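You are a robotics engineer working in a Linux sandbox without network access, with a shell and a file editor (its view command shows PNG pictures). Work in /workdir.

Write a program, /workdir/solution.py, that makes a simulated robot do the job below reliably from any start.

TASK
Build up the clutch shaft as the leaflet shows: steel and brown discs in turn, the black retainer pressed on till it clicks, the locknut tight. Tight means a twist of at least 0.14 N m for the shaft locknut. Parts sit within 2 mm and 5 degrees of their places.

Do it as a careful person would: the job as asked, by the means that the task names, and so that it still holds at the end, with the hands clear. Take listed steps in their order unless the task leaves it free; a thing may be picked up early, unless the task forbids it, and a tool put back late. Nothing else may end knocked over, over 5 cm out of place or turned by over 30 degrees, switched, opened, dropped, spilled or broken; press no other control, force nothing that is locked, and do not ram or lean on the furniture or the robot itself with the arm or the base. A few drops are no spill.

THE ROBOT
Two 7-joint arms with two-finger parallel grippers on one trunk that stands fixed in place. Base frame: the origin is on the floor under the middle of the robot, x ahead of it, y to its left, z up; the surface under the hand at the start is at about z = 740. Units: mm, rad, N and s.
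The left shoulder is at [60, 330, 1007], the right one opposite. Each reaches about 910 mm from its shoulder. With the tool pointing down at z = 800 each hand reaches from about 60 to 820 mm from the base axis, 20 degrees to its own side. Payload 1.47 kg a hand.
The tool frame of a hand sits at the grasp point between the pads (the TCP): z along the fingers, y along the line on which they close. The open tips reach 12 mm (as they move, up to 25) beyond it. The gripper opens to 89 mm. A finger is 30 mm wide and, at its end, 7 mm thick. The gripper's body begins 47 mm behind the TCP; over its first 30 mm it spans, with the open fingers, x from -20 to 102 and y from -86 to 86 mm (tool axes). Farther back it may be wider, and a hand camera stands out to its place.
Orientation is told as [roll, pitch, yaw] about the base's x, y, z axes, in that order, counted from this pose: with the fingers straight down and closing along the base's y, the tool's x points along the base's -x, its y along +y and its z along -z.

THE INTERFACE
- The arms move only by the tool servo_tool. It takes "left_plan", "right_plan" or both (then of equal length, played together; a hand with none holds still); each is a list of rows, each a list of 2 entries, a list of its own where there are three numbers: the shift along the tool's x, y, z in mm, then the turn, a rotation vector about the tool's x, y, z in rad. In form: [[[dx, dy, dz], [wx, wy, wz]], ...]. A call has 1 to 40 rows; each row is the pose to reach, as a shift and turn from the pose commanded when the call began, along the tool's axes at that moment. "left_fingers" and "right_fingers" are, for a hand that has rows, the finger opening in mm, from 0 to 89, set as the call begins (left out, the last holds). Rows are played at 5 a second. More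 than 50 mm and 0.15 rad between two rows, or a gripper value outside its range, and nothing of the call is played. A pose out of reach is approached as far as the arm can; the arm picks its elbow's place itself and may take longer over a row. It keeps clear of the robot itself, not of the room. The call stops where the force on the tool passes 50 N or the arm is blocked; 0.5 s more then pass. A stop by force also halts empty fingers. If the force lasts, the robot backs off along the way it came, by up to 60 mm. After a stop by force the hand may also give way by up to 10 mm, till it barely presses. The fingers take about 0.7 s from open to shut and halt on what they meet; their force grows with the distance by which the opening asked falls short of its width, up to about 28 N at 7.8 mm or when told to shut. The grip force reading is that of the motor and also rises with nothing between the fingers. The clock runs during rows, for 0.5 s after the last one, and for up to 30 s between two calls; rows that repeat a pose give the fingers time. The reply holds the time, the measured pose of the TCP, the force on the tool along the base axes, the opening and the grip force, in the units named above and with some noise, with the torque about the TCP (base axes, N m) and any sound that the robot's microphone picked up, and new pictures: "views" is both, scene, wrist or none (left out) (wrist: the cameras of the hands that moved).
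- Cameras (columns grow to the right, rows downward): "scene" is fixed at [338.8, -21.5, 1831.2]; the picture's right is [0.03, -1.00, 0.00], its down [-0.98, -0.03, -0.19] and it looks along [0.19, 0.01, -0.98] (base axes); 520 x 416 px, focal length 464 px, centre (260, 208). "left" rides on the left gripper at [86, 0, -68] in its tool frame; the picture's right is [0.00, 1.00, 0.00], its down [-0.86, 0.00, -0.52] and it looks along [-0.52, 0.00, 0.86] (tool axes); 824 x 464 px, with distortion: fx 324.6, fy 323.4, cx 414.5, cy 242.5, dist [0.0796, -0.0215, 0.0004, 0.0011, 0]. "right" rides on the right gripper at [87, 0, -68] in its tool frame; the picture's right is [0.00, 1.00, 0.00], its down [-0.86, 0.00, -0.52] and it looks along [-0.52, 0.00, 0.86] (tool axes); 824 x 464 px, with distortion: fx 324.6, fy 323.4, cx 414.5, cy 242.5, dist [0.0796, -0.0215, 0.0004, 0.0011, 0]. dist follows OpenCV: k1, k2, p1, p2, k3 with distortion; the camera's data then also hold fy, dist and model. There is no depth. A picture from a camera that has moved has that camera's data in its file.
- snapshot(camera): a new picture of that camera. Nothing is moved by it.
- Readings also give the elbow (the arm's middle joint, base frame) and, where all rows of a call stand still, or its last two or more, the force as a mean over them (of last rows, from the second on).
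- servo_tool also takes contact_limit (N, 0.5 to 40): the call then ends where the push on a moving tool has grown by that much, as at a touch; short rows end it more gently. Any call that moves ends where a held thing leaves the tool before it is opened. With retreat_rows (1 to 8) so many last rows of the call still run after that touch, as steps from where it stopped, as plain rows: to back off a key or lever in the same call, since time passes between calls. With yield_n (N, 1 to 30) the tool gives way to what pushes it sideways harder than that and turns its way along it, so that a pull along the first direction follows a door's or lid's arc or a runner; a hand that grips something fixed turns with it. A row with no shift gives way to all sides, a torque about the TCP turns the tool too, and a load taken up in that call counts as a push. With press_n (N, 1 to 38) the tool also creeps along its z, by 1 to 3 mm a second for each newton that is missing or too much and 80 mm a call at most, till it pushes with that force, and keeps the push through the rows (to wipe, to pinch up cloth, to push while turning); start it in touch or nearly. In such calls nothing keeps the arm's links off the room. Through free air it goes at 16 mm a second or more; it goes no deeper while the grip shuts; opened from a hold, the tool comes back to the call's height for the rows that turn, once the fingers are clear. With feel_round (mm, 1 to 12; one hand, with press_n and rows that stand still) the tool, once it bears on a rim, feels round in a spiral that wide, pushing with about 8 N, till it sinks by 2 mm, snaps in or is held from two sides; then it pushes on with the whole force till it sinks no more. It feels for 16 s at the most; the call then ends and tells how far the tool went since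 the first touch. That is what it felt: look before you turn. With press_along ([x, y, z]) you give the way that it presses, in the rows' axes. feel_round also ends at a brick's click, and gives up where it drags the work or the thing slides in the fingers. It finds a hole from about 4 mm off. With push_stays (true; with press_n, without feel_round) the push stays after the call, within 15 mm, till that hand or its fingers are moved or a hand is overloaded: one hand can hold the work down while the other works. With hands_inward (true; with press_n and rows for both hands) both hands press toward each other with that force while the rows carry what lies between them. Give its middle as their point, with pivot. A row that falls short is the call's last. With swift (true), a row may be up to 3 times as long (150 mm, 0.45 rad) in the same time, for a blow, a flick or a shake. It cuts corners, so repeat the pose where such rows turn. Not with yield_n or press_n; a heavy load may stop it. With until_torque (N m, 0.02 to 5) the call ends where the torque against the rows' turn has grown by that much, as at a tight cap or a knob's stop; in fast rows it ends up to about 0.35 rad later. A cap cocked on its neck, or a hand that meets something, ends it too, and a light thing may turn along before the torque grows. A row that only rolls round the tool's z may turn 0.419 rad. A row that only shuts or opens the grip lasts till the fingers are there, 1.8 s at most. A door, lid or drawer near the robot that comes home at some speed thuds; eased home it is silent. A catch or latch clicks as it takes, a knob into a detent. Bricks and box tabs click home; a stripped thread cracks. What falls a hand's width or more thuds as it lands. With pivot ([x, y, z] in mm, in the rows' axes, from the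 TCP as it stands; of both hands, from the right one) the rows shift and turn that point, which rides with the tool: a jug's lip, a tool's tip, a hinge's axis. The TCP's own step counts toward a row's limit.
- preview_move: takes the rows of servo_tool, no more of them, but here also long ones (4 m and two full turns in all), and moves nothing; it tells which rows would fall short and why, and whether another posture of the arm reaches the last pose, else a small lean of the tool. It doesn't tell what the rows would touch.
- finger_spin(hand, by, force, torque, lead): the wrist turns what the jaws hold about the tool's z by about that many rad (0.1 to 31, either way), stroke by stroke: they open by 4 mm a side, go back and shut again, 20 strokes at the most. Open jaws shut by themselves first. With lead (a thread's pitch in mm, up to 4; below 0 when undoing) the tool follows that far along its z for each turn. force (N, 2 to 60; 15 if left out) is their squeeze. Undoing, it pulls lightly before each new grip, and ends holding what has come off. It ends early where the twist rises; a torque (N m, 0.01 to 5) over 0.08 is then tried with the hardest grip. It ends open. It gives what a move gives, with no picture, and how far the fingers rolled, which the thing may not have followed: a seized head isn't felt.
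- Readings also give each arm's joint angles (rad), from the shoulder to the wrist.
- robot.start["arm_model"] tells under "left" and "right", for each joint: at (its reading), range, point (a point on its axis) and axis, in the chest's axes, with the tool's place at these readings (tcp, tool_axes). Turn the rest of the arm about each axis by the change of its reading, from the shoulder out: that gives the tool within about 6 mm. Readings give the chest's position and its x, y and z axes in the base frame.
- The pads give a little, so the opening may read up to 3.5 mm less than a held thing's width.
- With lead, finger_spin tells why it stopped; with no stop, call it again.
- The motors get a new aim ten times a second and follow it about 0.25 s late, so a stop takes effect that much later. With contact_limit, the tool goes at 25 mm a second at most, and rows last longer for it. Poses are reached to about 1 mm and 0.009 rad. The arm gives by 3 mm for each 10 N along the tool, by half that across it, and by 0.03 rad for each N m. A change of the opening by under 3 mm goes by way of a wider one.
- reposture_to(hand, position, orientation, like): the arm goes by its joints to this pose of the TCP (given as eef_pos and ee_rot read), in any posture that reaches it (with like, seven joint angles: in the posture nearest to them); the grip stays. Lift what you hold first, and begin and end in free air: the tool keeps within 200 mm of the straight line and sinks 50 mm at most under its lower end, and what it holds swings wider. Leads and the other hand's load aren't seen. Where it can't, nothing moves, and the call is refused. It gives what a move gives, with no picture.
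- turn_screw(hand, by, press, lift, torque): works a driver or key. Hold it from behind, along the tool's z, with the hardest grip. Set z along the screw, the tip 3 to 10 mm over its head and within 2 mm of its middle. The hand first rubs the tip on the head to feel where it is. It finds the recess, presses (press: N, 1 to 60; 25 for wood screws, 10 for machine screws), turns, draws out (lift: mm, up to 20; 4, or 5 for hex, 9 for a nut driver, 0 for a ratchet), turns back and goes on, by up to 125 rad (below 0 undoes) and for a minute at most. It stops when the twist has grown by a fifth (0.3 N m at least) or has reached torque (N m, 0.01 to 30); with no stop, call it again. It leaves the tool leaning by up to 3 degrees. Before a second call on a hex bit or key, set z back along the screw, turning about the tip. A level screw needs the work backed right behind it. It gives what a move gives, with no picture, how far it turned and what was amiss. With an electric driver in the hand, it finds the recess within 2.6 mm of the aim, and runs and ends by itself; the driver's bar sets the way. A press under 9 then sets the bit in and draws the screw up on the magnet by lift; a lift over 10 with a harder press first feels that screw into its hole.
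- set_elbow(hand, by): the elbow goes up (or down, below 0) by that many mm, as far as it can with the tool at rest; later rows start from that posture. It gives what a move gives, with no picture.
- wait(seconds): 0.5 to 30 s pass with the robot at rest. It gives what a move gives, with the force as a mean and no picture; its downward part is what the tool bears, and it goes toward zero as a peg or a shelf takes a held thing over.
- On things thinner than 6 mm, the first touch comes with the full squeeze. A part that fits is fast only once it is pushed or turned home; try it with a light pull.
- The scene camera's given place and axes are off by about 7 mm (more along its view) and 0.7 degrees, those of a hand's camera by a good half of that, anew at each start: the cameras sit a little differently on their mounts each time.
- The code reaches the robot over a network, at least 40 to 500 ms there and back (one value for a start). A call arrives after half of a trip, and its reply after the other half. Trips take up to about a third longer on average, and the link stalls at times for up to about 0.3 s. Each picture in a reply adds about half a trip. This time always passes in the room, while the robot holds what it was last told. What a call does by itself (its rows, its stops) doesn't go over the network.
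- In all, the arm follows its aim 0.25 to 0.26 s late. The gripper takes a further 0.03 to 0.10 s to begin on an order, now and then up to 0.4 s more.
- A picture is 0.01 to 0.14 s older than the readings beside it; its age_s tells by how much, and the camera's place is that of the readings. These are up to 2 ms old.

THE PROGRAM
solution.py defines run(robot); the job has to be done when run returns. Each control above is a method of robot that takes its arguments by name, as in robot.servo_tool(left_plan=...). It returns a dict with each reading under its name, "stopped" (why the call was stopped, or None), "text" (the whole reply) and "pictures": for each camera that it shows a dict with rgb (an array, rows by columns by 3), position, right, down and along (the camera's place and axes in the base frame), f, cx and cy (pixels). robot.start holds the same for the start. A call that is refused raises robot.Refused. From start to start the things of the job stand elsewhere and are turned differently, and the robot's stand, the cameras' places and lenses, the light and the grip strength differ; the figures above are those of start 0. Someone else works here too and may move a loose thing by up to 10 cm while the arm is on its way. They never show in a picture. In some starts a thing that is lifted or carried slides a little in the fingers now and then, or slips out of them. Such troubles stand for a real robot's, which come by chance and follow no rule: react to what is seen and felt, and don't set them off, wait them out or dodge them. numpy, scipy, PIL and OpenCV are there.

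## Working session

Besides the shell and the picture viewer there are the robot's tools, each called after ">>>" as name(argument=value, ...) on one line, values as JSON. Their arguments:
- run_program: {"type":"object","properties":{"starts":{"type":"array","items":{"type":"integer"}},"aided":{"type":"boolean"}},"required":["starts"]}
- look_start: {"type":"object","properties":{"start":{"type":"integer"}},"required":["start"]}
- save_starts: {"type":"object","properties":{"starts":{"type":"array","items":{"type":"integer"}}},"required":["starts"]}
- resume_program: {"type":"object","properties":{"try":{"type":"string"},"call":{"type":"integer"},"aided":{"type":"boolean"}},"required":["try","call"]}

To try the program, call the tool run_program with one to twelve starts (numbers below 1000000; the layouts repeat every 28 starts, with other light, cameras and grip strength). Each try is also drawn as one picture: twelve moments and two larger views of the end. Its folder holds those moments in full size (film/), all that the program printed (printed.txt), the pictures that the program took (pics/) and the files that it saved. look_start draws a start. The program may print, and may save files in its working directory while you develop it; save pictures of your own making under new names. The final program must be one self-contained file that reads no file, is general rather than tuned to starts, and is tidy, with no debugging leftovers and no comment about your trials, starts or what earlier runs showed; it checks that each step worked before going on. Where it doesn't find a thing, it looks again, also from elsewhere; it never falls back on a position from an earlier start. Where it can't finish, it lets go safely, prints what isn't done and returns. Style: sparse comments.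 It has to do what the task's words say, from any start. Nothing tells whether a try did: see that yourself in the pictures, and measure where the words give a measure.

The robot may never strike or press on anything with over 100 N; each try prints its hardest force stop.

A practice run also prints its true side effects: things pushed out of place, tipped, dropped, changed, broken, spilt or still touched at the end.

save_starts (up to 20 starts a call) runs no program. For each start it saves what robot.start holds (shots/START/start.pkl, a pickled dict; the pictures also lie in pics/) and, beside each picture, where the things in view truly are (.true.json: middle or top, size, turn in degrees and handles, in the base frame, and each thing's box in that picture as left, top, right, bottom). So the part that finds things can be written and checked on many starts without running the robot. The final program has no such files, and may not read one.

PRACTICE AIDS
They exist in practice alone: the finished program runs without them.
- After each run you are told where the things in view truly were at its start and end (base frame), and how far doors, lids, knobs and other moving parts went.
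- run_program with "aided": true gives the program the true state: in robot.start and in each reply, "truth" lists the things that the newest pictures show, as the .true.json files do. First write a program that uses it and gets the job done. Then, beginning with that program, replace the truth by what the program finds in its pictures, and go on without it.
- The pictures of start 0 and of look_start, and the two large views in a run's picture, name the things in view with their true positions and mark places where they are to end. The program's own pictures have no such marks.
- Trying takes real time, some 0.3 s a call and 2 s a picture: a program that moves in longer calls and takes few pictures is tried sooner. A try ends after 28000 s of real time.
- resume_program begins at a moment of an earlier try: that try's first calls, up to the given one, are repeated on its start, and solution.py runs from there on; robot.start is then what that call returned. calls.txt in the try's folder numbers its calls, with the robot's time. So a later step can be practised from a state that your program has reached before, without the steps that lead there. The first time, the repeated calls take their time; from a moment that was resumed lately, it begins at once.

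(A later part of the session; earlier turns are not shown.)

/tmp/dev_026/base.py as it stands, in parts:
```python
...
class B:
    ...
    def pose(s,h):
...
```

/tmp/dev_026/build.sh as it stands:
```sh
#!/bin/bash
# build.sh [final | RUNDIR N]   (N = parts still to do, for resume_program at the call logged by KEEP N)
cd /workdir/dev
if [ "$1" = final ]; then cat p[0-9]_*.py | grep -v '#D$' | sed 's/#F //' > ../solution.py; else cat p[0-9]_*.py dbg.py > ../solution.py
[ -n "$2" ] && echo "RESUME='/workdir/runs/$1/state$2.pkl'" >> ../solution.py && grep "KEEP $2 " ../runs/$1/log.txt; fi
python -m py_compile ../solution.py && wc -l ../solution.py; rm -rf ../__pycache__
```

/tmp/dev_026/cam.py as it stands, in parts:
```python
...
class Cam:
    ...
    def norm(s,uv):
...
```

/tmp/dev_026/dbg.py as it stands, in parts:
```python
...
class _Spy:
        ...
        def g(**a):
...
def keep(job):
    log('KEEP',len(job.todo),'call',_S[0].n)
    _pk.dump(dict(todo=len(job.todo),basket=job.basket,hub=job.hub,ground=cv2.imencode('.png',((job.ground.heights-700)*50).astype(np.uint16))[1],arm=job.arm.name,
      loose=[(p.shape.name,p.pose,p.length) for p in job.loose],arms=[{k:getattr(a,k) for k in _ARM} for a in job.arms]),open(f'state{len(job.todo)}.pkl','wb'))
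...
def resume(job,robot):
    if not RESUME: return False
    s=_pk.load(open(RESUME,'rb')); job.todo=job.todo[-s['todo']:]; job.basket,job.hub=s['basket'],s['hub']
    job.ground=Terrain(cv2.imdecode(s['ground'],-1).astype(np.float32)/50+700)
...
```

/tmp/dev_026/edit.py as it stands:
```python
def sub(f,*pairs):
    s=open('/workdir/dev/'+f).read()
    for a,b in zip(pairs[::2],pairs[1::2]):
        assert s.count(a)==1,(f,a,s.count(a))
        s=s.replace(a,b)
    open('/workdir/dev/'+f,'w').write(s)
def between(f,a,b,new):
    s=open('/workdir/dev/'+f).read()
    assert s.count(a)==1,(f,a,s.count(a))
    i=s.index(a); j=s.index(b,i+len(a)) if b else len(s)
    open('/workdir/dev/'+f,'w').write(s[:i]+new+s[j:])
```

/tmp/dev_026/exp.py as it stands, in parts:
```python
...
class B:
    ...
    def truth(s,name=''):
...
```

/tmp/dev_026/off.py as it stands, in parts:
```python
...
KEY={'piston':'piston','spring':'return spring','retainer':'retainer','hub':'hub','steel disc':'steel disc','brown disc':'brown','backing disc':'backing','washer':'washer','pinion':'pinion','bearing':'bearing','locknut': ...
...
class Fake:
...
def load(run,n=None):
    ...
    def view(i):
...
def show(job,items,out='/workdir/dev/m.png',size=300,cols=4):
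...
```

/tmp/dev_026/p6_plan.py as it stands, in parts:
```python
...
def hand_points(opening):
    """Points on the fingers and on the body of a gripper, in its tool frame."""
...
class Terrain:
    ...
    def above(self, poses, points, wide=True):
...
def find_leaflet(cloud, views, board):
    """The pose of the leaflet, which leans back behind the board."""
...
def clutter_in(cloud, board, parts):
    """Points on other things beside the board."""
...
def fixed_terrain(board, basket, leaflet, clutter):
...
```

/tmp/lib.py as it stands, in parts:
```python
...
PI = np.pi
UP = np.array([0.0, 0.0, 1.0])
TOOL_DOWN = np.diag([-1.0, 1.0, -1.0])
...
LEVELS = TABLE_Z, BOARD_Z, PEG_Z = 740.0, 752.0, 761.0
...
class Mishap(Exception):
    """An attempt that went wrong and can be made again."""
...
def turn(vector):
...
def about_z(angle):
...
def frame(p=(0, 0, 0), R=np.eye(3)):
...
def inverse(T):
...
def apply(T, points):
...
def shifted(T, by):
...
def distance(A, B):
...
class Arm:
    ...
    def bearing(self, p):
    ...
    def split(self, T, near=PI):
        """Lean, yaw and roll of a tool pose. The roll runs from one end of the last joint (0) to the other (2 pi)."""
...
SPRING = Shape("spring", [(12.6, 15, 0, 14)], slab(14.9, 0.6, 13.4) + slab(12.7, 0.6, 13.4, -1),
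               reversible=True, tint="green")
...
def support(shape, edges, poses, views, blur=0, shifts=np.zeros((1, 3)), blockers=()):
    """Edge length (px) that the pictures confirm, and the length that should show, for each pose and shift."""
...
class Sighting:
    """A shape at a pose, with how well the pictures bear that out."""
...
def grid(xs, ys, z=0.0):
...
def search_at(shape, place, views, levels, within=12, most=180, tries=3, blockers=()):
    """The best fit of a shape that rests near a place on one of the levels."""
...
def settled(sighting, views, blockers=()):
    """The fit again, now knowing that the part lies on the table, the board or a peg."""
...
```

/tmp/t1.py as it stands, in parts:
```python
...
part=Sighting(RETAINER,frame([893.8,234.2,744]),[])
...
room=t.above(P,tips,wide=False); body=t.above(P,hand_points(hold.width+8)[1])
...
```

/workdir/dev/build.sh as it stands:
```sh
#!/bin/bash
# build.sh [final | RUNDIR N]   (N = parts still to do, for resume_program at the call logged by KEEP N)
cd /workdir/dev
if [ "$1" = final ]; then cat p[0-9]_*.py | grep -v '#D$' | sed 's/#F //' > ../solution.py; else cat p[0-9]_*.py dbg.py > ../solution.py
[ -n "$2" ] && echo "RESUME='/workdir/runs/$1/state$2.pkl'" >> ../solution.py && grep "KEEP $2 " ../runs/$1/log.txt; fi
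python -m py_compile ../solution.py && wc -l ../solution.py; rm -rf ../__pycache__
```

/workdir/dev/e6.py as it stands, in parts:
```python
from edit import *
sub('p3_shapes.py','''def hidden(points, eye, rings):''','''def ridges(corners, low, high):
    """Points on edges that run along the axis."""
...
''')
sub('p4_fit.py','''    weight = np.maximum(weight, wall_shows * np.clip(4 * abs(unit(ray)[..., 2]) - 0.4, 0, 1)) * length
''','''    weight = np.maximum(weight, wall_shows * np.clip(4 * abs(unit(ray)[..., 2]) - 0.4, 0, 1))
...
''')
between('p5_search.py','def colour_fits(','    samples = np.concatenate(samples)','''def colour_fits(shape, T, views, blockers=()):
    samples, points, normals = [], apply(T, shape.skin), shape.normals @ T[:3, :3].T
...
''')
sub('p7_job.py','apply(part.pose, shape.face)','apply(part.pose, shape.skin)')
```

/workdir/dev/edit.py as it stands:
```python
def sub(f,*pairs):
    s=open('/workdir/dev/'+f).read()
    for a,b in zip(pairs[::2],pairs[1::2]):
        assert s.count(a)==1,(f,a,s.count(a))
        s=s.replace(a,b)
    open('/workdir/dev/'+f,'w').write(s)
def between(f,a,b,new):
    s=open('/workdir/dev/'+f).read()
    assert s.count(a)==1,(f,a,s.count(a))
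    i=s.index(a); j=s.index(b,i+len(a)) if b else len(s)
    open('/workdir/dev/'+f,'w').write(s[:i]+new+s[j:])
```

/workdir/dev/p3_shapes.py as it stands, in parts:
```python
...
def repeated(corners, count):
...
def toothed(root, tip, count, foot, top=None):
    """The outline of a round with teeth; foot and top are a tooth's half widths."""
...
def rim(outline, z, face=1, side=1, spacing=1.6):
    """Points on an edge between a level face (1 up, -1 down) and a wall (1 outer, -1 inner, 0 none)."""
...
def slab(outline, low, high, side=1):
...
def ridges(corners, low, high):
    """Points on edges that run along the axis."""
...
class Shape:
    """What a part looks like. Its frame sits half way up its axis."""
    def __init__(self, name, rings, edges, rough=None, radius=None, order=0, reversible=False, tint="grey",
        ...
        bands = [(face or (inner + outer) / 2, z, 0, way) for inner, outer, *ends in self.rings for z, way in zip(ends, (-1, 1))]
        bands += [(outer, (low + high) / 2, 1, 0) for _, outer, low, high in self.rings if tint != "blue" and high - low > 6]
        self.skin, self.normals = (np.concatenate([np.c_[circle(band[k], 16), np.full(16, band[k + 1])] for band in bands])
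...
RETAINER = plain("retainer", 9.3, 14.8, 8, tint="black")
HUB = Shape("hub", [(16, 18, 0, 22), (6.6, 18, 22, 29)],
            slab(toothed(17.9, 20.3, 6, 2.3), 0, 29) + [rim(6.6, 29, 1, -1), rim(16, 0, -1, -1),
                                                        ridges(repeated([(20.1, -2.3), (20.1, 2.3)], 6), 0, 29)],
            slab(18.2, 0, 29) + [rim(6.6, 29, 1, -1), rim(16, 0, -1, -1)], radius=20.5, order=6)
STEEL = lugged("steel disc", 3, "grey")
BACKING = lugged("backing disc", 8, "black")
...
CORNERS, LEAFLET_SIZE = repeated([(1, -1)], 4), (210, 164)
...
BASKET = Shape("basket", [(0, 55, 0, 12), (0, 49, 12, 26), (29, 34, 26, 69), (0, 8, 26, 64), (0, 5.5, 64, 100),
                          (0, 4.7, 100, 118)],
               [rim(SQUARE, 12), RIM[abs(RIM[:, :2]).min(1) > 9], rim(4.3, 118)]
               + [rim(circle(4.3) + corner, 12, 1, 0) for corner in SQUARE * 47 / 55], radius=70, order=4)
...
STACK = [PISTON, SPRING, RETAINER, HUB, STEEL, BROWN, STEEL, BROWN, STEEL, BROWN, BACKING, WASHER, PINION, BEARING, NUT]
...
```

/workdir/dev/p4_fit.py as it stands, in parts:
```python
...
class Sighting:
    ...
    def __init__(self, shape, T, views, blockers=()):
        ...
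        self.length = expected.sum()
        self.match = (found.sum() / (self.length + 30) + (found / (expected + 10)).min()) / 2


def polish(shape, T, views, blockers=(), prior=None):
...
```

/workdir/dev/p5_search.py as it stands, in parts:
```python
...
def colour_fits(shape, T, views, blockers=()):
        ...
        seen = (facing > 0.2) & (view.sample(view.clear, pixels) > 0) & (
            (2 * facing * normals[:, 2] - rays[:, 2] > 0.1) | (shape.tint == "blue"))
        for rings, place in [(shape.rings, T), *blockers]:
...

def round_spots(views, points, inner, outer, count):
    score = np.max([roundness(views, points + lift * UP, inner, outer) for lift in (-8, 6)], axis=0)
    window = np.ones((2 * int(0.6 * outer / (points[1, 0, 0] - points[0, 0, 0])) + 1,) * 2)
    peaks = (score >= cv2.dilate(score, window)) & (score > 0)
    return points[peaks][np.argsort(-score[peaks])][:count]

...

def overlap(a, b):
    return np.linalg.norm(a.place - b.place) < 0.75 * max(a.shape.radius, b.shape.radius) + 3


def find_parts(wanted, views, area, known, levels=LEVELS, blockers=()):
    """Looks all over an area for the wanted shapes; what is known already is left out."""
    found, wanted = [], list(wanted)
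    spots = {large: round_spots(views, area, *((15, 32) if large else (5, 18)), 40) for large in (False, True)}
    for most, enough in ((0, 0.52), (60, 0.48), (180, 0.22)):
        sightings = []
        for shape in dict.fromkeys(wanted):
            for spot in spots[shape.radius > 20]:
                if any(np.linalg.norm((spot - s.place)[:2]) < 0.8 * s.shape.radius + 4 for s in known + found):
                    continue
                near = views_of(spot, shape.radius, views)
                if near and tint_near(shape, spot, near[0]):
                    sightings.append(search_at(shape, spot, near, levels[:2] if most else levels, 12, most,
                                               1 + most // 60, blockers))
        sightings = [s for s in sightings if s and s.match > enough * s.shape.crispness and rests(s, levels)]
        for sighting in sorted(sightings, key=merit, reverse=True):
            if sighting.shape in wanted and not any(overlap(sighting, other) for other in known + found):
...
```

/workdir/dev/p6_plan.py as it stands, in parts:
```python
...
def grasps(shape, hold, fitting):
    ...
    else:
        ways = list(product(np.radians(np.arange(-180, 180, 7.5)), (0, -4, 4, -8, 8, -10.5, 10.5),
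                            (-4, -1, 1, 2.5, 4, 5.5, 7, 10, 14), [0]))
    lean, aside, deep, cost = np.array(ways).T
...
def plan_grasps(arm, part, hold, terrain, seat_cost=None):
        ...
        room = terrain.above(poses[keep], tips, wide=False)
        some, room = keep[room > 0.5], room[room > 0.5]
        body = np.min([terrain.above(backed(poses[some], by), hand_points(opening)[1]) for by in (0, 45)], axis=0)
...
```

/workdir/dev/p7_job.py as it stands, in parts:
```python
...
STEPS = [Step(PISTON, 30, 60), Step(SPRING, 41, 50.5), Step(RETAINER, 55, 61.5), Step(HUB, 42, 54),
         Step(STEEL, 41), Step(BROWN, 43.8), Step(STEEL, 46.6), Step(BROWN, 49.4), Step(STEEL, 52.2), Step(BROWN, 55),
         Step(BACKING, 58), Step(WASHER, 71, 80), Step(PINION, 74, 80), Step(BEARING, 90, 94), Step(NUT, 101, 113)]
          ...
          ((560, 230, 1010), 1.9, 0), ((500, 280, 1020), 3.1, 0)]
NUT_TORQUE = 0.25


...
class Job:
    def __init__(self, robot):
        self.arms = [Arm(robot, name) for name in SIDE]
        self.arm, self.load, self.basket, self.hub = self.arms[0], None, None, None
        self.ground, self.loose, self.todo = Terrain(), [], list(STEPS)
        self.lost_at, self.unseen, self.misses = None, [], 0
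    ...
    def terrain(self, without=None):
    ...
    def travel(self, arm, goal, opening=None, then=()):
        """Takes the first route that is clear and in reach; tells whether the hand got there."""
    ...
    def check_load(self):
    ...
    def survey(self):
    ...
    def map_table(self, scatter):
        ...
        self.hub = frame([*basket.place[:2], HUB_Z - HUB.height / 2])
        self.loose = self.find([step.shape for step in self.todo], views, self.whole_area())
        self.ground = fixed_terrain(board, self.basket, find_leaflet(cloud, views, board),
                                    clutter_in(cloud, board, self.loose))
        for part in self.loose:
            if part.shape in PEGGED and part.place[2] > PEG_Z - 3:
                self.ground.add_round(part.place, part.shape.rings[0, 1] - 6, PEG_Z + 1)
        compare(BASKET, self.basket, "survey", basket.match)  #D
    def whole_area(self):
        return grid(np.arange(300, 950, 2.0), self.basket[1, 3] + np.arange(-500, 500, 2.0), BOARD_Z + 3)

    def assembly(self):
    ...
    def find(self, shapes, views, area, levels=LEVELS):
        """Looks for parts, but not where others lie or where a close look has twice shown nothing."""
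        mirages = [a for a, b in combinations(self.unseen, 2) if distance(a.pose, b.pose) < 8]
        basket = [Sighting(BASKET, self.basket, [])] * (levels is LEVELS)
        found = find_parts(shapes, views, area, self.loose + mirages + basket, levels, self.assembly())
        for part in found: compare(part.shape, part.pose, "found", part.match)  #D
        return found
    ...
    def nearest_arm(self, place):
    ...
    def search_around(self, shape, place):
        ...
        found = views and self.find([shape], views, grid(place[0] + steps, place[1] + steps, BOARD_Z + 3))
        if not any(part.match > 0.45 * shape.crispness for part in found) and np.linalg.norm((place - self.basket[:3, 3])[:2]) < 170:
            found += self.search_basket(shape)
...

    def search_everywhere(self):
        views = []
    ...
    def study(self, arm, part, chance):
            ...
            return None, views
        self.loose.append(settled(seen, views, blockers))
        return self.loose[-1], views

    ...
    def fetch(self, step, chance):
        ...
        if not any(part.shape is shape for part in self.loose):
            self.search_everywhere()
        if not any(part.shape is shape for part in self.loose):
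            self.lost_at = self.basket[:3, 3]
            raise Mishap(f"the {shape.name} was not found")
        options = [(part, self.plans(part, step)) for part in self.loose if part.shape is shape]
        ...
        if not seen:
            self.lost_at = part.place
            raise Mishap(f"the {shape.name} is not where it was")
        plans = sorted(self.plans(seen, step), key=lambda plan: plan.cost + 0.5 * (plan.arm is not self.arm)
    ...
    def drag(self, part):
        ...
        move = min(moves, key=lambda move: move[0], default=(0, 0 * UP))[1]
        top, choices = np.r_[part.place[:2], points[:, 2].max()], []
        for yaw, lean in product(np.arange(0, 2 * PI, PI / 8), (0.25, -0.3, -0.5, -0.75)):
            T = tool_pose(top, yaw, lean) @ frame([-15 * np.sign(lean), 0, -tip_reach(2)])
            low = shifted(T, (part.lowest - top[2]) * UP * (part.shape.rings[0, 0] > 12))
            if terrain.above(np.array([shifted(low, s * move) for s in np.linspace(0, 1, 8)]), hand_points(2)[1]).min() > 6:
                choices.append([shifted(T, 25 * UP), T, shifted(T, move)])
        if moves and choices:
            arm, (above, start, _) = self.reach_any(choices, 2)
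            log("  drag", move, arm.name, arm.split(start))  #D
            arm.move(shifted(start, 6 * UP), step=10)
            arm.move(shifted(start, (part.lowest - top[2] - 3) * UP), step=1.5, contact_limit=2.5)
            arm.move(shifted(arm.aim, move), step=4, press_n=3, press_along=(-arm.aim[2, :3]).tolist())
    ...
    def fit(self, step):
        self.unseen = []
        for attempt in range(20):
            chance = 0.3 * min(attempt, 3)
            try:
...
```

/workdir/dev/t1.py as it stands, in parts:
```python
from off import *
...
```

View /workdir/dev/m.png

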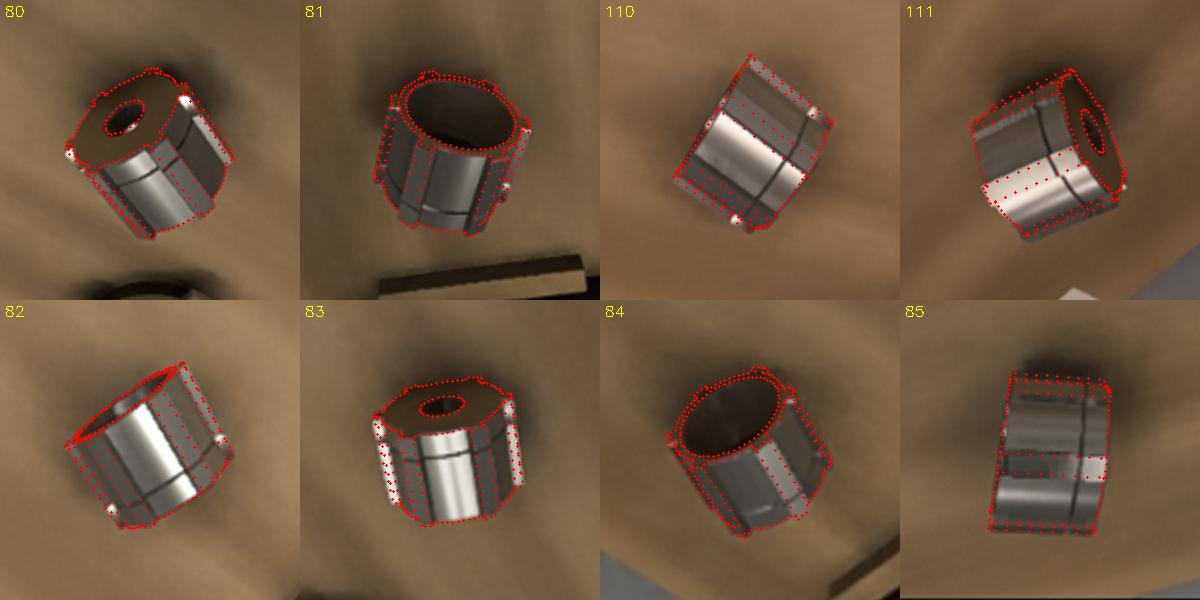

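```bash
cd /workdir/dev; cat > e7.py <<'E'
from edit import *
sub('p3_shapes.py','if tint != "blue" and high - low > 6]','if tint == "grey" and high - low > 6]',
'''HUB = Shape("hub", [(16, 18, 0, 22), (6.6, 18, 22, 29)],
            slab(toothed(17.9, 20.3, 6, 2.3), 0, 29) + [rim(6.6, 29, 1, -1), rim(16, 0, -1, -1),
                                                        ridges(repeated([(20.1, -2.3), (20.1, 2.3)], 6), 0, 29)],
            slab(18.2, 0, 29) + [rim(6.6, 29, 1, -1), rim(16, 0, -1, -1)], radius=20.5, order=6)
''','''SPLINES, HUB_BORES = toothed(17.9, 20.3, 6, 2.3), [rim(6.6, 29, 1, -1), rim(16, 0, -1, -1)]
HUB = Shape("hub", [(16, 18, 0, 22), (6.6, 18, 22, 29)],
            slab(SPLINES, 0, 29) + HUB_BORES + [rim(SPLINES, 22, 0, 0), ridges(repeated(SPLINES[:2], 6), 0, 29)],
            slab(18.2, 0, 29) + HUB_BORES, radius=20.5, order=6)
''')
sub('p5_search.py','''| (shape.tint == "blue"))''','''| (shape.tint != "grey"))''')
between('p5_search.py','def overlap(a, b):','    for most, enough in','''def overlap(a, b):
    """Whether two sightings rule each other out. One part may well lie on another."""
    gap = np.linalg.norm(a.place - b.place)
    if gap < 4 or a.shape is b.shape or b.shape is BASKET:
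        return gap < 0.75 * max(a.shape.radius, b.shape.radius) + 3
    for one, other in ((a, b), (b, a)):
        points = apply(inverse(other.pose) @ one.pose, one.shape.skin)
        radius, z = np.linalg.norm(points[:, :2], axis=1), points[:, 2]
        inner, outer, low, high = other.shape.rings.T[..., None]
        if ((radius > inner) & (radius < outer) & (z > low + 1) & (z < high - 1)).any(0).mean() > 0.08:
            return True
    return gap < 0.4 * max(a.shape.radius, b.shape.radius) and a.match < b.match


def find_parts(wanted, views, area, known, leaflet, levels=LEVELS, blockers=()):
    """Looks all over an area for the wanted shapes; what is known already is left out."""
    found, wanted = [], list(wanted)
    free = ~under_leaflet(leaflet, area)
    spots = {large: round_spots(views, area, *((15, 32) if large else (5, 18)), 40, free) for large in (False, True)}
''')
sub('p5_search.py','''                if any(np.linalg.norm((spot - s.place)[:2]) < 0.8 * s.shape.radius + 4 for s in known + found):
''','''                if any(np.linalg.norm((spot - s.place)[:2]) < 0.8 * s.shape.radius + 4
                       for s in found + [s for s in known if s.shape in (shape, BASKET)]):
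''','def round_spots(views, points, inner, outer, count):','def round_spots(views, points, inner, outer, count, free=True):',
'& (score > 0)\n','& (score > 0) & free\n',
'def overlap(a, b):','''def under_leaflet(leaflet, points):
    if leaflet is None:
        return np.zeros(points.shape[:-1], bool)
    local = apply(inverse(leaflet), points)
    return (abs(local[..., 0]) < LEAFLET_SIZE[0]) & (local[..., 2] < 0)


def overlap(a, b):''')
sub('p6_plan.py','''(0, -4, 4, -8, 8, -10.5, 10.5),
                            (-4, -1, 1, 2.5, 4, 5.5, 7, 10, 14), [0]))''','''(0, -4, 4, -8, 8, -10.5, 10.5, -12, 12),
                            (-4, -1, 1, 1.8, 2.6, 4, 5.5, 7, 10, 14), [0]))''',
'some, room = keep[room > 0.5], room[room > 0.5]','some, room = keep[room > 0.3], room[room > 0.3]')
sub('p7_job.py','''        self.arm, self.load, self.basket, self.hub = self.arms[0], None, None, None
''','''        self.arm, self.load, self.basket, self.hub, self.leaflet = self.arms[0], None, None, None, None
''','''        self.loose = self.find([step.shape for step in self.todo], views, self.whole_area())
        self.ground = fixed_terrain(board, self.basket, find_leaflet(cloud, views, board),
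                                    clutter_in(cloud, board, self.loose))
''','''        self.leaflet, self.loose = find_leaflet(cloud, views, board), []
        self.loose = self.find([step.shape for step in self.todo], views, self.whole_area())
        self.ground = fixed_terrain(board, self.basket, self.leaflet, clutter_in(cloud, board, self.loose))
''','np.arange(300, 950, 2.0)','np.arange(250, 960, 2.0)',
'''        mirages = [a for a, b in combinations(self.unseen, 2) if distance(a.pose, b.pose) < 8]
''','''        mirages = [a for a, b in combinations(self.unseen, 2) if distance(a.pose, b.pose) < 8 and a.doubtful]
''','self.loose + mirages + basket, levels,','self.loose + mirages + basket, self.leaflet, levels,',
'''    def search_everywhere(self):''','''    def search_everywhere(self, shape):''',
'''        self.loose = self.find([step.shape for step in self.todo], views, self.whole_area())

    def study''','''        self.loose = self.find([step.shape for step in self.todo], views, self.whole_area())
        if not any(part.shape is shape and not part.doubtful for part in self.loose):
            self.loose = [part for part in self.loose if part.shape is not shape and not part.doubtful]
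            self.loose += self.find([shape], views, self.whole_area())

    def study''',
'''            self.search_everywhere()
''','''            self.search_everywhere(shape)
''','''            self.lost_at = self.basket[:3, 3]
            raise Mishap(f"the {shape.name} was not found")''','''            self.lost_at, self.unseen = self.basket[:3, 3], []
            raise Mishap(f"the {shape.name} was not found")''',
'''            self.lost_at = part.place
''','''            self.lost_at = None if part.doubtful else part.place
''','''if not any(part.match > 0.45 * shape.crispness for part in found) and np''','''if all(part.doubtful for part in found) and np''')
between('p7_job.py','''        top, choices = np.r_[part.place[:2], points[:, 2].max()], []''','''        if moves and choices:''','''        top, choices = np.r_[part.place[:2], points[:, 2].max()], []
        fingers, body = hand_points(2)
        sinks = (top[2] - part.lowest) * (part.shape.rings[0, 0] > 9)
        for way, lean, yaw in product((-0.5, 0, 0.5), (0.25, 0.45, 0.65, 0.85), np.arange(0, 2 * PI, PI / 8)):
            R = about_z(self.nearest_arm(top).bearing(top) + way) @ turn([0, -lean, 0]) @ about_z(yaw) @ TOOL_DOWN
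            ends = fingers @ R.T
            T = frame(top - ends[ends[:, 2] < ends[:, 2].min() + 1.5].mean(0), R)
            poses = np.array([shifted(T, s * move - sinks * UP) for s in np.linspace(0, 1, 8)])
            if terrain.above(poses, body).min() > 6 and terrain.above(poses, fingers, wide=False).min() > -3:
                choices.append([shifted(T, 25 * UP), T, shifted(T, move)])
''')
sub('p4_fit.py','''(found / (expected + 10)).min()) / 2
''','''(found / (expected + 10)).min()) / 2
        self.doubtful = bool(views) and self.match < 0.42 * shape.crispness
''')
sub('dbg.py',"hub=job.hub,ground","hub=job.hub,leaflet=job.leaflet,ground","job.basket,job.hub=s['basket'],s['hub']","job.basket,job.hub,job.leaflet=s['basket'],s['hub'],s.get('leaflet')")
sub('off.py',"job.basket,job.hub=s['basket'],s['hub']","job.basket,job.hub,job.leaflet=s['basket'],s['hub'],s.get('leaflet')")
E
python e7.py; python t1.py; cat > t_survey.py <<'E'
from off import *
import off
def one(run):
    d=f'/workdir/runs/{run}'; S=pickle.load(open(d+'/shots.pkl','rb')); S=[x for x in S if x['tag']=='survey'] or S[:16]
    r=Fake(); r.start=pickle.load(open(f"/workdir/shots/{int(run.split('start')[1])%28}/start.pkl",'rb')); job=Job(r)
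    for arm in job.arms:
        pics=iter([x for x in S if x['cam']==arm.name][:8])
        def look(arm=arm,pics=pics):
            x=next(pics); arm.reading=x['read']; r.snapshot=lambda camera:{'pictures':{camera:dict(x['pic'],rgb=cv2.imdecode(x['pic']['rgb'],1))}}
            return Arm.look(arm)
        arm.look=look; arm.move=lambda *a,**k:True; arm.reposture=lambda T:True
    off.compare=off.log=lambda *a:None
    t=time.process_time(); job.map_table(0); out=[]
    T={(t['name'],*t['centre']):t for x in S for t in x['truth'] or [] if 'size' in t}.values()
    left=list(STACK)
    for p in job.loose:
        left.remove(p.shape); t=min((t for t in T if KEY[p.shape.name] in t['name']),key=lambda t:np.linalg.norm(t['centre']-p.place))
        e=np.linalg.norm(t['centre']-p.place); dt=abs(np.degrees(p.tilt)-t['tilt']); dt=min(dt,abs(180-np.degrees(p.tilt)-t['tilt'])) if p.shape.reversible else dt
        if e>3 or dt>10 or p.doubtful or p.shape is HUB: out.append(f"{p.shape.name} e{e:.0f} dt{dt:.0f} m{p.match:.2f}")
    print(run,out,'missing',[s.name for s in left],flush=True)
for run in sys.argv[1:]: one(run)
E
export OMP_NUM_THREADS=1; (python t_survey.py 026_start43 026_start29 024_start6 024_start26 012_start20 012_start27 012_start3 & python t_survey.py 026_start40 026_start48 024_start21 012_start22 012_start5 012_start15 012_start0; wait)
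```

```text
   hub [556.33  21.62 770.45] tilt 90 m 0.42
0.734994649887085
   hub [555.83  21.18 769.79] tilt 89 m 0.42
0.5329475402832031
   hub [556.07  21.8  771.04] tilt 90 m 0.44
1.0904314517974854
026_start40 ['hub e0 dt2 m0.60'] missing []
026_start48 ['hub e1 dt0 m0.56'] missing ['bearing']
026_start43 ['hub e3 dt131 m0.33'] missing ['retainer']
024_start21 ['hub e1 dt2 m0.57', 'locknut e2 dt18 m0.32'] missing []
026_start29 ['hub e0 dt0 m0.47', 'pinion e2 dt1 m0.20'] missing []
012_start22 ['hub e1 dt1 m0.53'] missing []
024_start6 ['washer e3 dt2 m0.75', 'hub e1 dt2 m0.54'] missing []
012_start5 ['hub e2 dt4 m0.46'] missing []
024_start26 ['hub e1 dt1 m0.59', 'locknut e4 dt27 m0.59', 'pinion e1 dt1 m0.24'] missing []
012_start20 ['hub e1 dt1 m0.54', 'spring e1 dt9 m0.41'] missing ['bearing']
012_start15 ['hub e5 dt8 m0.32'] missing []
012_start0 ['hub e1 dt1 m0.57'] missing []
012_start27 ['hub e1 dt3 m0.40'] missing []
012_start3 ['hub e1 dt1 m0.48'] missing []
```

```bash
cd /workdir/dev; cat > e8.py <<'E'
from edit import *
sub('p7_job.py','''            self.loose = [part for part in self.loose if part.shape is not shape and not part.doubtful]
''','''            self.loose = [part for part in self.loose if part.shape is not shape]
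''','''        basket = [Sighting(BASKET, self.basket, [])] * (levels is LEVELS)
        found = find_parts(shapes, views, area, self.loose + mirages + basket, self.leaflet, levels, self.assembly())
''','''        known = [part for part in self.loose if part.shape in shapes or not part.doubtful]
        known += [Sighting(BASKET, self.basket, [])] * (levels is LEVELS)
        found = find_parts(shapes, views, area, known + mirages, self.leaflet, levels, self.assembly())
''','''        self.loose.append(settled(seen, views, blockers))
''','''        self.loose = [other for other in self.loose if not (other.doubtful and overlap(other, seen))]
        self.loose.append(settled(seen, views, blockers))
''')
E
python e8.py; cat > t1.py <<'E'
from off import *
j=load('026_start29'); items=[]
V=[j.view(i) for i in (80,81,110,111)]
s=search_at(HUB,np.array([553,25,760.]),V,LEVELS,14,tries=4)
for z in np.arange(20,25,0.5):
    e=rim(SPLINES,z-14.5,0,0); f,x=support(HUB,e,s.pose[None],V,0.3); print(z,f/x)
for w in (2,2.3,2.6,2.9,3.2):
  for r in (20.1,):
    e=ridges(repeated([(r,-w),(r,w)],6),-14.5,14.5); f,x=support(HUB,e,s.pose[None],V,0.3); print(w,r,f/x)
j=load('026_start40')
ids=[i for i in range(len(j.S)) if any(abs(t['centre'][0]-664)<3 and abs(t['centre'][1]-96)<3 for t in j.truth(i,SPRING))]; print(ids[:12])
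V=[j.view(i) for i in ids[:5]]; j.loose=[p for p in j.loose if p.shape is not SPRING]
st=np.arange(-170,170,2.); t=time.time(); j.find([SPRING],V,grid(610+st,0+st,755)); print(time.time()-t)
E
python t1.py
```

```text
20.0 [[0.22]]
20.5 [[0.29]]
21.0 [[0.34]]
21.5 [[0.34]]
22.0 [[0.33]]
22.5 [[0.35]]
23.0 [[0.29]]
23.5 [[0.21]]
24.0 [[0.18]]
24.5 [[0.18]]
2 20.1 [[0.36]]
2.3 20.1 [[0.39]]
2.6 20.1 [[0.41]]
2.9 20.1 [[0.42]]
3.2 20.1 [[0.43]]
[40, 41, 42, 43, 44, 45, 46, 47, 48, 49, 50, 51]
  found spring [663.52  97.04 766.84] tilt 21 m 0.40
1.1882073879241943
```

```bash
cd /workdir/dev; cat > e9.py <<'E'
from edit import *
sub('p7_job.py','NUT_TORQUE = 0.25\n','NUT_TORQUE, ATTEMPTS = 0.25, 24\n','for attempt in range(20):\n            chance','for attempt in range(ATTEMPTS):\n            chance')
E
python e9.py; cat > x_tumble.py <<'E'

ATTEMPTS=12
def run(robot):
    robot=spy(robot); job=Job(robot); job.survey(); keep(job)
    rng=np.random.default_rng(int(abs(job.basket[0,3]*1000)))
    for k in ORDER:
        step=STEPS[k]; drops=[]
        def mount(step,chance):
            load,arm=job.load,job.load.arm
            if len(drops)>=DROPS:
                job.see_load(); job.set_down(); log('DONE',step.shape.name); return True
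            for _ in range(30):
                p=job.basket[:3,3]*[1,1,0]+[rng.uniform(-70,170),arm.side*rng.uniform(0,280),rng.uniform(885,915)]
                T=tool_pose(p,arm.split(arm.aim)[1],rng.uniform(-0.8,0.2)*(rng.random()<0.6))
                if np.linalg.norm((p-job.basket[:3,3])[:2])>90 and arm.strain(T)<1 and job.travel(arm,T):
                    drops.append(p); log('DROP',step.shape.name,p,arm.split(T)[0])
                    arm.grip(load.width+10); arm.grip(max(2,load.width-13)); job.check_load()
        job.mount=mount
        try: job.fit(step)
        except Trouble as t:
            print('FAILED',t); log('FAILED',t); job.lost_at=None
            if job.load: job.let_go()
        except Exception: log(_tb.format_exc()); print(_tb.format_exc()[-600:]); break
        robot.save()
    robot.save(); job.leave()
E
./build.sh; cat x_tumble.py >> ../solution.py; echo 'DROPS=2; ORDER=[2,3,0,14,12,13,1,5,11,4,10]
def print(*a): log("PRINT",*a)' >> ../solution.py
```

```text
2028 ../solution.py
```

>>> run_program(starts=[43,50,55,32], aided=true)

```text
start 43: the program crashed; ended at 2 s after 1 calls; force stops 0; side effects: none; picture: runs/027_start43/film.png
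truly, at the start (base frame, mm): clutch piston middle [439.0, 192.0, 751.0], turned 108.0 degrees; green return spring middle [558.0, 220.0, 759.0], turned -143.0 degrees; splined hub middle [789.0, -359.0, 762.0], turned -116.0 degrees; lugged steel disc middle [710.0, 85.0, 762.0], turned -90.0 degrees; brown sintered disc middle [710.0, -125.0, 762.0], turned -90.0 degrees; lugged steel disc middle [640.0, 185.0, 762.0], turned -90.0 degrees; brown sintered disc middle [640.0, -225.0, 762.0], turned -90.0 degrees; lugged steel disc middle [710.0, 285.0, 762.0], turned -90.0 degrees; brown sintered disc middle [710.0, -325.0, 762.0], turned -90.0 degrees; thick backing disc middle [733.0, 185.0, 765.0], turned -90.0 degrees; brass thrust washer middle [530.0, -145.0, 762.0], turned -90.0 degrees; clutch pinion middle [447.0, -256.0, 748.0], turned -113.0 degrees; blue sealed bearing middle [623.0, -155.0, 757.0], turned 132.0 degrees; black spring retainer middle [894.0, 234.0, 744.0], turned -75.0 degrees; shaft locknut middle [479.0, -344.0, 759.0], turned 180.0 degrees; clutch basket middle [555.0, -20.0, 811.0], turned -90.0 degrees
truly, at the end (base frame, mm): clutch piston middle [439.0, 192.0, 751.0], turned 108.0 degrees; green return spring middle [558.0, 220.0, 759.0], turned -143.0 degrees; splined hub middle [789.0, -359.0, 762.0], turned -116.0 degrees; lugged steel disc middle [710.0, 85.0, 762.0], turned -90.0 degrees; brown sintered disc middle [710.0, -125.0, 762.0], turned -90.0 degrees; lugged steel disc middle [640.0, 185.0, 762.0], turned -90.0 degrees; brown sintered disc middle [640.0, -225.0, 762.0], turned -90.0 degrees; lugged steel disc middle [710.0, 285.0, 762.0], turned -90.0 degrees; brown sintered disc middle [710.0, -325.0,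 762.0], turned -90.0 degrees; thick backing disc middle [733.0, 185.0, 765.0], turned -90.0 degrees; brass thrust washer middle [530.0, -145.0, 762.0], turned -90.0 degrees; clutch pinion middle [447.0, -256.0, 748.0], turned -113.0 degrees; blue sealed bearing middle [623.0, -155.0, 757.0], turned 132.0 degrees; black spring retainer middle [894.0, 234.0, 744.0], turned -75.0 degrees; shaft locknut middle [479.0, -344.0, 759.0], turned 180.0 degrees; clutch basket middle [555.0, -20.0, 811.0], turned -90.0 degrees
Traceback (most recent call last):
  File "solution.py", line 2032, in run
    robot=spy(robot); job=Job(robot); job.survey(); keep(job)
                                      ~~~~~~~~~~^^
  File "solution.py", line 1313, in survey
    return self.map_table(attempt)
           ~~~~~~~~~~~~~~^^^^^^^^^
  File "solution.py", line 1321, in map_table
    arm.reposture(home(arm))
    ~~~~~~~~~~~~~^^^^^^^^^^^
  File "solution.py", line 250, in reposture
    self.call("reposture_to", hand=self.name, position=T[:3, 3].tolist(), like=[float(q) for q in like],
    ~~~~~~~~~^^^^^^^^^^^^^^^^^^^^^^^^^^^^^^^^^^^^^^^^^^^^^^^^^^^^^^^^^^^^^^^^^^^^^^^^^^^^^^^^^^^^^^^^^^^
  File "solution.py", line 132, in call
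    self.reading = getattr(self.robot, control)(**arguments)
                   ~~~~~~~~~~~~~~~~~~~~~~~~~~~~^^^^^^^^^^^^^
  File "solution.py", line 1984, in g
    log(f"      #{s.n} {L['time_s']:.0f}s",h[0],k[:5],L[h+'_eef_pos'],L[h+'_ee_rot'],'F',L[h+'_contact_force'],'w',L[h+'_grip_width'],L[h+'_grasp_force'],'q',np.array(L[h+'_joint angles'])[[0,1,2,4,6]],extra)
    ~~~^^^^^^^^^^^^^^^^^^^^^^^^^^^^^^^^^^^^^^^^^^^^^^^^^^^^^^^^^^^^^^^^^^^^^^^^^^^^^^^^^^^^^^^^^^^^^^^^^^^^^^^^^^^^^^^^^^^^^^^^^^^^^^^^^^^^^^^^^^^^^^^^^^^^^^^^^^^^^^^^^^^^^^^^^^^^^^^^^^^^^^^^^^^^^^^^^^^^^^^^^
  File "solution.py", line 1965, in log
    def log(*a): print(*a,file=_LOG,flush=True)
                 ~~~~~^^^^^^^^^^^^^^^^^^^^^^^^^
TypeError: print() got an unexpected keyword argument 'file'

start 50: the program crashed; ended at 2 s after 1 calls; force stops 0; side effects: none; picture: runs/027_start50/film.png
truly, at the start (base frame, mm): clutch piston middle [736.0, -29.0, 763.0], turned -4.0 degrees; green return spring middle [459.0, 330.0, 747.0], turned -42.0 degrees; splined hub middle [645.0, -131.0, 766.0], turned 103.0 degrees; lugged steel disc middle [710.0, 85.0, 762.0], turned -90.0 degrees; brown sintered disc middle [710.0, -125.0, 762.0], turned -90.0 degrees; lugged steel disc middle [640.0, 185.0, 762.0], turned -90.0 degrees; brown sintered disc middle [640.0, -225.0, 762.0], turned -90.0 degrees; lugged steel disc middle [710.0, 285.0, 762.0], turned -90.0 degrees; brown sintered disc middle [710.0, -325.0, 762.0], turned -90.0 degrees; thick backing disc middle [733.0, 185.0, 765.0], turned -90.0 degrees; brass thrust washer middle [530.0, -145.0, 762.0], turned -90.0 degrees; clutch pinion middle [461.0, -294.0, 756.0], turned 160.0 degrees; blue sealed bearing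 middle [850.0, -328.0, 745.0], turned 25.0 degrees; black spring retainer middle [440.0, 66.0, 744.0], turned -64.0 degrees; shaft locknut middle [479.0, -166.0, 759.0], turned -135.0 degrees; clutch basket middle [555.0, -20.0, 811.0], turned -90.0 degrees
truly, at the end (base frame, mm): clutch piston middle [736.0, -29.0, 763.0], turned -4.0 degrees; green return spring middle [459.0, 330.0, 747.0], turned -42.0 degrees; splined hub middle [645.0, -131.0, 766.0], turned 103.0 degrees; lugged steel disc middle [710.0, 85.0, 762.0], turned -90.0 degrees; brown sintered disc middle [710.0, -125.0, 762.0], turned -90.0 degrees; lugged steel disc middle [640.0, 185.0, 762.0], turned -90.0 degrees; brown sintered disc middle [640.0, -225.0, 762.0], turned -90.0 degrees; lugged steel disc middle [710.0, 285.0, 762.0], turned -90.0 degrees; brown sintered disc middle [710.0, -325.0, 762.0], turned -90.0 degrees; thick backing disc middle [733.0, 185.0, 765.0], turned -90.0 degrees; brass thrust washer middle [530.0, -145.0, 762.0], turned -90.0 degrees; clutch pinion middle [461.0, -294.0, 756.0], turned 160.0 degrees; blue sealed bearing middle [850.0, -328.0, 745.0], turned 25.0 degrees; black spring retainer middle [440.0, 66.0, 744.0], turned -64.0 degrees; shaft locknut middle [479.0, -166.0, 759.0], turned -135.0 degrees; teal t-shirt middle [372.0, 703.0, 794.0], its own corners (two of the hem, then the upper outer ends) [[432.0, 709.0, 746.0], [421.0, 735.0, 745.0], [453.0, 703.0, 758.0], [411.0, 798.0, 783.0]], the middle of its top edge [353.0, 752.0, 848.0], 10% lying open
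Traceback (most recent call last):
  File "solution.py", line 2032, in run
    robot=spy(robot); job=Job(robot); job.survey(); keep(job)
                                      ~~~~~~~~~~^^
  File "solution.py", line 1313, in survey
    return self.map_table(attempt)
           ~~~~~~~~~~~~~~^^^^^^^^^
  File "solution.py", line 1321, in map_table
    arm.reposture(home(arm))
    ~~~~~~~~~~~~~^^^^^^^^^^^
  File "solution.py", line 250, in reposture
    self.call("reposture_to", hand=self.name, position=T[:3, 3].tolist(), like=[float(q) for q in like],
    ~~~~~~~~~^^^^^^^^^^^^^^^^^^^^^^^^^^^^^^^^^^^^^^^^^^^^^^^^^^^^^^^^^^^^^^^^^^^^^^^^^^^^^^^^^^^^^^^^^^^
  File "solution.py", line 132, in call
    self.reading = getattr(self.robot, control)(**arguments)
                   ~~~~~~~~~~~~~~~~~~~~~~~~~~~~^^^^^^^^^^^^^
  File "solution.py", line 1984, in g
    log(f"      #{s.n} {L['time_s']:.0f}s",h[0],k[:5],L[h+'_eef_pos'],L[h+'_ee_rot'],'F',L[h+'_contact_force'],'w',L[h+'_grip_width'],L[h+'_grasp_force'],'q',np.array(L[h+'_joint angles'])[[0,1,2,4,6]],extra)
    ~~~^^^^^^^^^^^^^^^^^^^^^^^^^^^^^^^^^^^^^^^^^^^^^^^^^^^^^^^^^^^^^^^^^^^^^^^^^^^^^^^^^^^^^^^^^^^^^^^^^^^^^^^^^^^^^^^^^^^^^^^^^^^^^^^^^^^^^^^^^^^^^^^^^^^^^^^^^^^^^^^^^^^^^^^^^^^^^^^^^^^^^^^^^^^^^^^^^^^^^^^^^
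  File "solution.py", line 1965, in log
    def log(*a): print(*a,file=_LOG,flush=True)
                 ~~~~~^^^^^^^^^^^^^^^^^^^^^^^^^
TypeError: print() got an unexpected keyword argument 'file'

start 55: the program crashed; ended at 3 s after 1 calls; force stops 0; side effects: none; picture: runs/027_start55/film.png
truly, at the start (base frame, mm): clutch piston middle [507.0, 172.0, 758.0], turned 116.0 degrees; green return spring middle [562.0, 317.0, 754.0], turned -170.0 degrees; splined hub middle [512.0, -199.0, 762.0], turned 64.0 degrees; lugged steel disc middle [760.0, 35.0, 762.0], turned -90.0 degrees; brown sintered disc middle [760.0, -175.0, 762.0], turned -90.0 degrees; lugged steel disc middle [690.0, 135.0, 762.0], turned -90.0 degrees; brown sintered disc middle [690.0, -275.0, 762.0], turned -90.0 degrees; lugged steel disc middle [760.0, 235.0, 762.0], turned -90.0 degrees; brown sintered disc middle [760.0, -375.0, 762.0], turned -90.0 degrees; thick backing disc middle [783.0, 135.0, 765.0], turned -90.0 degrees; brass thrust washer middle [580.0, -195.0, 762.0], turned -90.0 degrees; clutch pinion middle [674.0, -378.0, 760.0], turned -40.0 degrees; blue sealed bearing middle [606.0, -311.0, 757.0], turned 0.0 degrees; black spring retainer middle [609.0, 131.0, 756.0], turned -73.0 degrees; shaft locknut middle [542.0, -413.0, 759.0], turned -30.0 degrees; clutch basket middle [605.0, -70.0, 811.0], turned -90.0 degrees
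truly, at the end (base frame, mm): clutch piston middle [507.0, 172.0, 758.0], turned 116.0 degrees; green return spring middle [562.0, 317.0, 754.0], turned -170.0 degrees; splined hub middle [512.0, -199.0, 762.0], turned 64.0 degrees; lugged steel disc middle [760.0, 35.0, 762.0], turned -90.0 degrees; brown sintered disc middle [760.0, -175.0, 762.0], turned -90.0 degrees; lugged steel disc middle [690.0, 135.0, 762.0], turned -90.0 degrees; brown sintered disc middle [690.0, -275.0, 762.0], turned -90.0 degrees; lugged steel disc middle [760.0, 235.0, 762.0], turned -90.0 degrees; brown sintered disc middle [760.0, -375.0, 762.0], turned -90.0 degrees; thick backing disc middle [783.0, 135.0, 765.0], turned -90.0 degrees; brass thrust washer middle [580.0, -195.0, 762.0], turned -90.0 degrees; clutch pinion middle [674.0, -378.0, 760.0], turned -40.0 degrees; blue sealed bearing middle [606.0, -311.0, 757.0], turned 0.0 degrees; black spring retainer middle [609.0, 131.0, 756.0], turned -73.0 degrees; shaft locknut middle [542.0, -413.0, 759.0], turned -30.0 degrees; teal t-shirt middle [422.0, 653.0, 794.0], its own corners (two of the hem, then the upper outer ends) [[482.0, 659.0, 746.0], [471.0, 685.0, 745.0], [503.0, 653.0, 758.0], [461.0, 748.0, 783.0]], the middle of its top edge [403.0, 702.0, 848.0], 10% lying open
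Traceback (most recent call last):
  File "solution.py", line 2032, in run
    robot=spy(robot); job=Job(robot); job.survey(); keep(job)
                                      ~~~~~~~~~~^^
  File "solution.py", line 1313, in survey
    return self.map_table(attempt)
           ~~~~~~~~~~~~~~^^^^^^^^^
  File "solution.py", line 1321, in map_table
    arm.reposture(home(arm))
    ~~~~~~~~~~~~~^^^^^^^^^^^
  File "solution.py", line 250, in reposture
    self.call("reposture_to", hand=self.name, position=T[:3, 3].tolist(), like=[float(q) for q in like],
    ~~~~~~~~~^^^^^^^^^^^^^^^^^^^^^^^^^^^^^^^^^^^^^^^^^^^^^^^^^^^^^^^^^^^^^^^^^^^^^^^^^^^^^^^^^^^^^^^^^^^
  File "solution.py", line 132, in call
    self.reading = getattr(self.robot, control)(**arguments)
                   ~~~~~~~~~~~~~~~~~~~~~~~~~~~~^^^^^^^^^^^^^
  File "solution.py", line 1984, in g
    log(f"      #{s.n} {L['time_s']:.0f}s",h[0],k[:5],L[h+'_eef_pos'],L[h+'_ee_rot'],'F',L[h+'_contact_force'],'w',L[h+'_grip_width'],L[h+'_grasp_force'],'q',np.array(L[h+'_joint angles'])[[0,1,2,4,6]],extra)
    ~~~^^^^^^^^^^^^^^^^^^^^^^^^^^^^^^^^^^^^^^^^^^^^^^^^^^^^^^^^^^^^^^^^^^^^^^^^^^^^^^^^^^^^^^^^^^^^^^^^^^^^^^^^^^^^^^^^^^^^^^^^^^^^^^^^^^^^^^^^^^^^^^^^^^^^^^^^^^^^^^^^^^^^^^^^^^^^^^^^^^^^^^^^^^^^^^^^^^^^^^^^^
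  File "solution.py", line 1965, in log
    def log(*a): print(*a,file=_LOG,flush=True)
                 ~~~~~^^^^^^^^^^^^^^^^^^^^^^^^^
TypeError: print() got an unexpected keyword argument 'file'

start 32: the program crashed; ended at 7 s after 1 calls; force stops 0; side effects: none; picture: runs/027_start32/film.png
truly, at the start (base frame, mm): clutch piston middle [455.0, -228.0, 758.0], turned 180.0 degrees; green return spring middle [481.0, 72.0, 759.0], turned -43.0 degrees; splined hub middle [822.0, -376.0, 754.0], turned 69.0 degrees; lugged steel disc middle [710.0, -15.0, 762.0], turned -90.0 degrees; brown sintered disc middle [710.0, -225.0, 762.0], turned -90.0 degrees; lugged steel disc middle [640.0, 85.0, 762.0], turned -90.0 degrees; brown sintered disc middle [640.0, -325.0, 762.0], turned -90.0 degrees; lugged steel disc middle [710.0, 185.0, 762.0], turned -90.0 degrees; brown sintered disc middle [710.0, -425.0, 762.0], turned -90.0 degrees; thick backing disc middle [733.0, 85.0, 765.0], turned -90.0 degrees; brass thrust washer middle [530.0, -245.0, 762.0], turned -90.0 degrees; clutch pinion middle [733.0, -325.0, 760.0], turned -90.0 degrees; blue sealed bearing middle [611.0, -223.0, 757.0], turned 35.0 degrees; black spring retainer middle [556.0, 209.0, 756.0], turned 154.0 degrees; shaft locknut middle [613.0, -454.0, 759.0], turned 102.0 degrees; teal t-shirt middle [372.0, 603.0, 794.0], its own corners (two of the hem, then the upper outer ends) [[432.0, 609.0, 746.0], [421.0, 635.0, 745.0], [453.0, 603.0, 758.0], [411.0, 698.0, 783.0]], the middle of its top edge [353.0, 652.0, 848.0], 10% lying open
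truly, at the end (base frame, mm): clutch piston middle [455.0, -228.0, 758.0], turned 180.0 degrees; green return spring middle [481.0, 72.0, 759.0], turned -43.0 degrees; splined hub middle [822.0, -376.0, 754.0], turned 69.0 degrees; lugged steel disc middle [710.0, -15.0, 762.0], turned -90.0 degrees; brown sintered disc middle [710.0, -225.0, 762.0], turned -90.0 degrees; lugged steel disc middle [640.0, 85.0, 762.0], turned -90.0 degrees; brown sintered disc middle [640.0, -325.0, 762.0], turned -90.0 degrees; lugged steel disc middle [710.0, 185.0, 762.0], turned -90.0 degrees; brown sintered disc middle [710.0, -425.0, 762.0], turned -90.0 degrees; thick backing disc middle [733.0, 85.0, 765.0], turned -90.0 degrees; brass thrust washer middle [530.0, -245.0, 762.0], turned -90.0 degrees; clutch pinion middle [733.0, -325.0, 760.0], turned -90.0 degrees; blue sealed bearing middle [611.0, -223.0, 757.0], turned 35.0 degrees; black spring retainer middle [556.0, 209.0, 756.0], turned 154.0 degrees; shaft locknut middle [613.0, -454.0, 759.0], turned 102.0 degrees; teal t-shirt middle [372.0, 603.0, 794.0], its own corners (two of the hem, then the upper outer ends) [[432.0, 609.0, 746.0], [421.0, 635.0, 745.0], [453.0, 603.0, 758.0], [411.0, 698.0, 783.0]], the middle of its top edge [353.0, 652.0, 848.0], 10% lying open
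Traceback (most recent call last):
  File "solution.py", line 2032, in run
    robot=spy(robot); job=Job(robot); job.survey(); keep(job)
                                      ~~~~~~~~~~^^
  File "solution.py", line 1313, in survey
    return self.map_table(attempt)
           ~~~~~~~~~~~~~~^^^^^^^^^
  File "solution.py", line 1321, in map_table
    arm.reposture(home(arm))
    ~~~~~~~~~~~~~^^^^^^^^^^^
  File "solution.py", line 250, in reposture
    self.call("reposture_to", hand=self.name, position=T[:3, 3].tolist(), like=[float(q) for q in like],
    ~~~~~~~~~^^^^^^^^^^^^^^^^^^^^^^^^^^^^^^^^^^^^^^^^^^^^^^^^^^^^^^^^^^^^^^^^^^^^^^^^^^^^^^^^^^^^^^^^^^^
  File "solution.py", line 132, in call
    self.reading = getattr(self.robot, control)(**arguments)
                   ~~~~~~~~~~~~~~~~~~~~~~~~~~~~^^^^^^^^^^^^^
  File "solution.py", line 1984, in g
    log(f"      #{s.n} {L['time_s']:.0f}s",h[0],k[:5],L[h+'_eef_pos'],L[h+'_ee_rot'],'F',L[h+'_contact_force'],'w',L[h+'_grip_width'],L[h+'_grasp_force'],'q',np.array(L[h+'_joint angles'])[[0,1,2,4,6]],extra)
    ~~~^^^^^^^^^^^^^^^^^^^^^^^^^^^^^^^^^^^^^^^^^^^^^^^^^^^^^^^^^^^^^^^^^^^^^^^^^^^^^^^^^^^^^^^^^^^^^^^^^^^^^^^^^^^^^^^^^^^^^^^^^^^^^^^^^^^^^^^^^^^^^^^^^^^^^^^^^^^^^^^^^^^^^^^^^^^^^^^^^^^^^^^^^^^^^^^^^^^^^^^^^
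  File "solution.py", line 1965, in log
    def log(*a): print(*a,file=_LOG,flush=True)
                 ~~~~~^^^^^^^^^^^^^^^^^^^^^^^^^
TypeError: print() got an unexpected keyword argument 'file'
```

```bash
cd /workdir/dev; sed -i 's/^def log(\*a): print(\*a,file=_LOG,flush=True)/def log(*a): _LOG.write(" ".join(map(str,a))+"\\n"); _LOG.flush()/' dbg.py; grep -n "^def log" dbg.py; ./build.sh; cat x_tumble.py >> ../solution.py; echo 'DROPS=2; ORDER=[2,3,0,14,12,13,1,5,11,4,10]
def print(*a): log("PRINT",*a)' >> ../solution.py; cd /tmp && python -c "
import runpy; g=runpy.run_path('/workdir/solution.py'); g['print']('x'); print(open('log.txt').read())"
```

```text
5:def log(*a): _LOG.write(" ".join(map(str,a))+"\n"); _LOG.flush()
2028 ../solution.py
PRINT x
```

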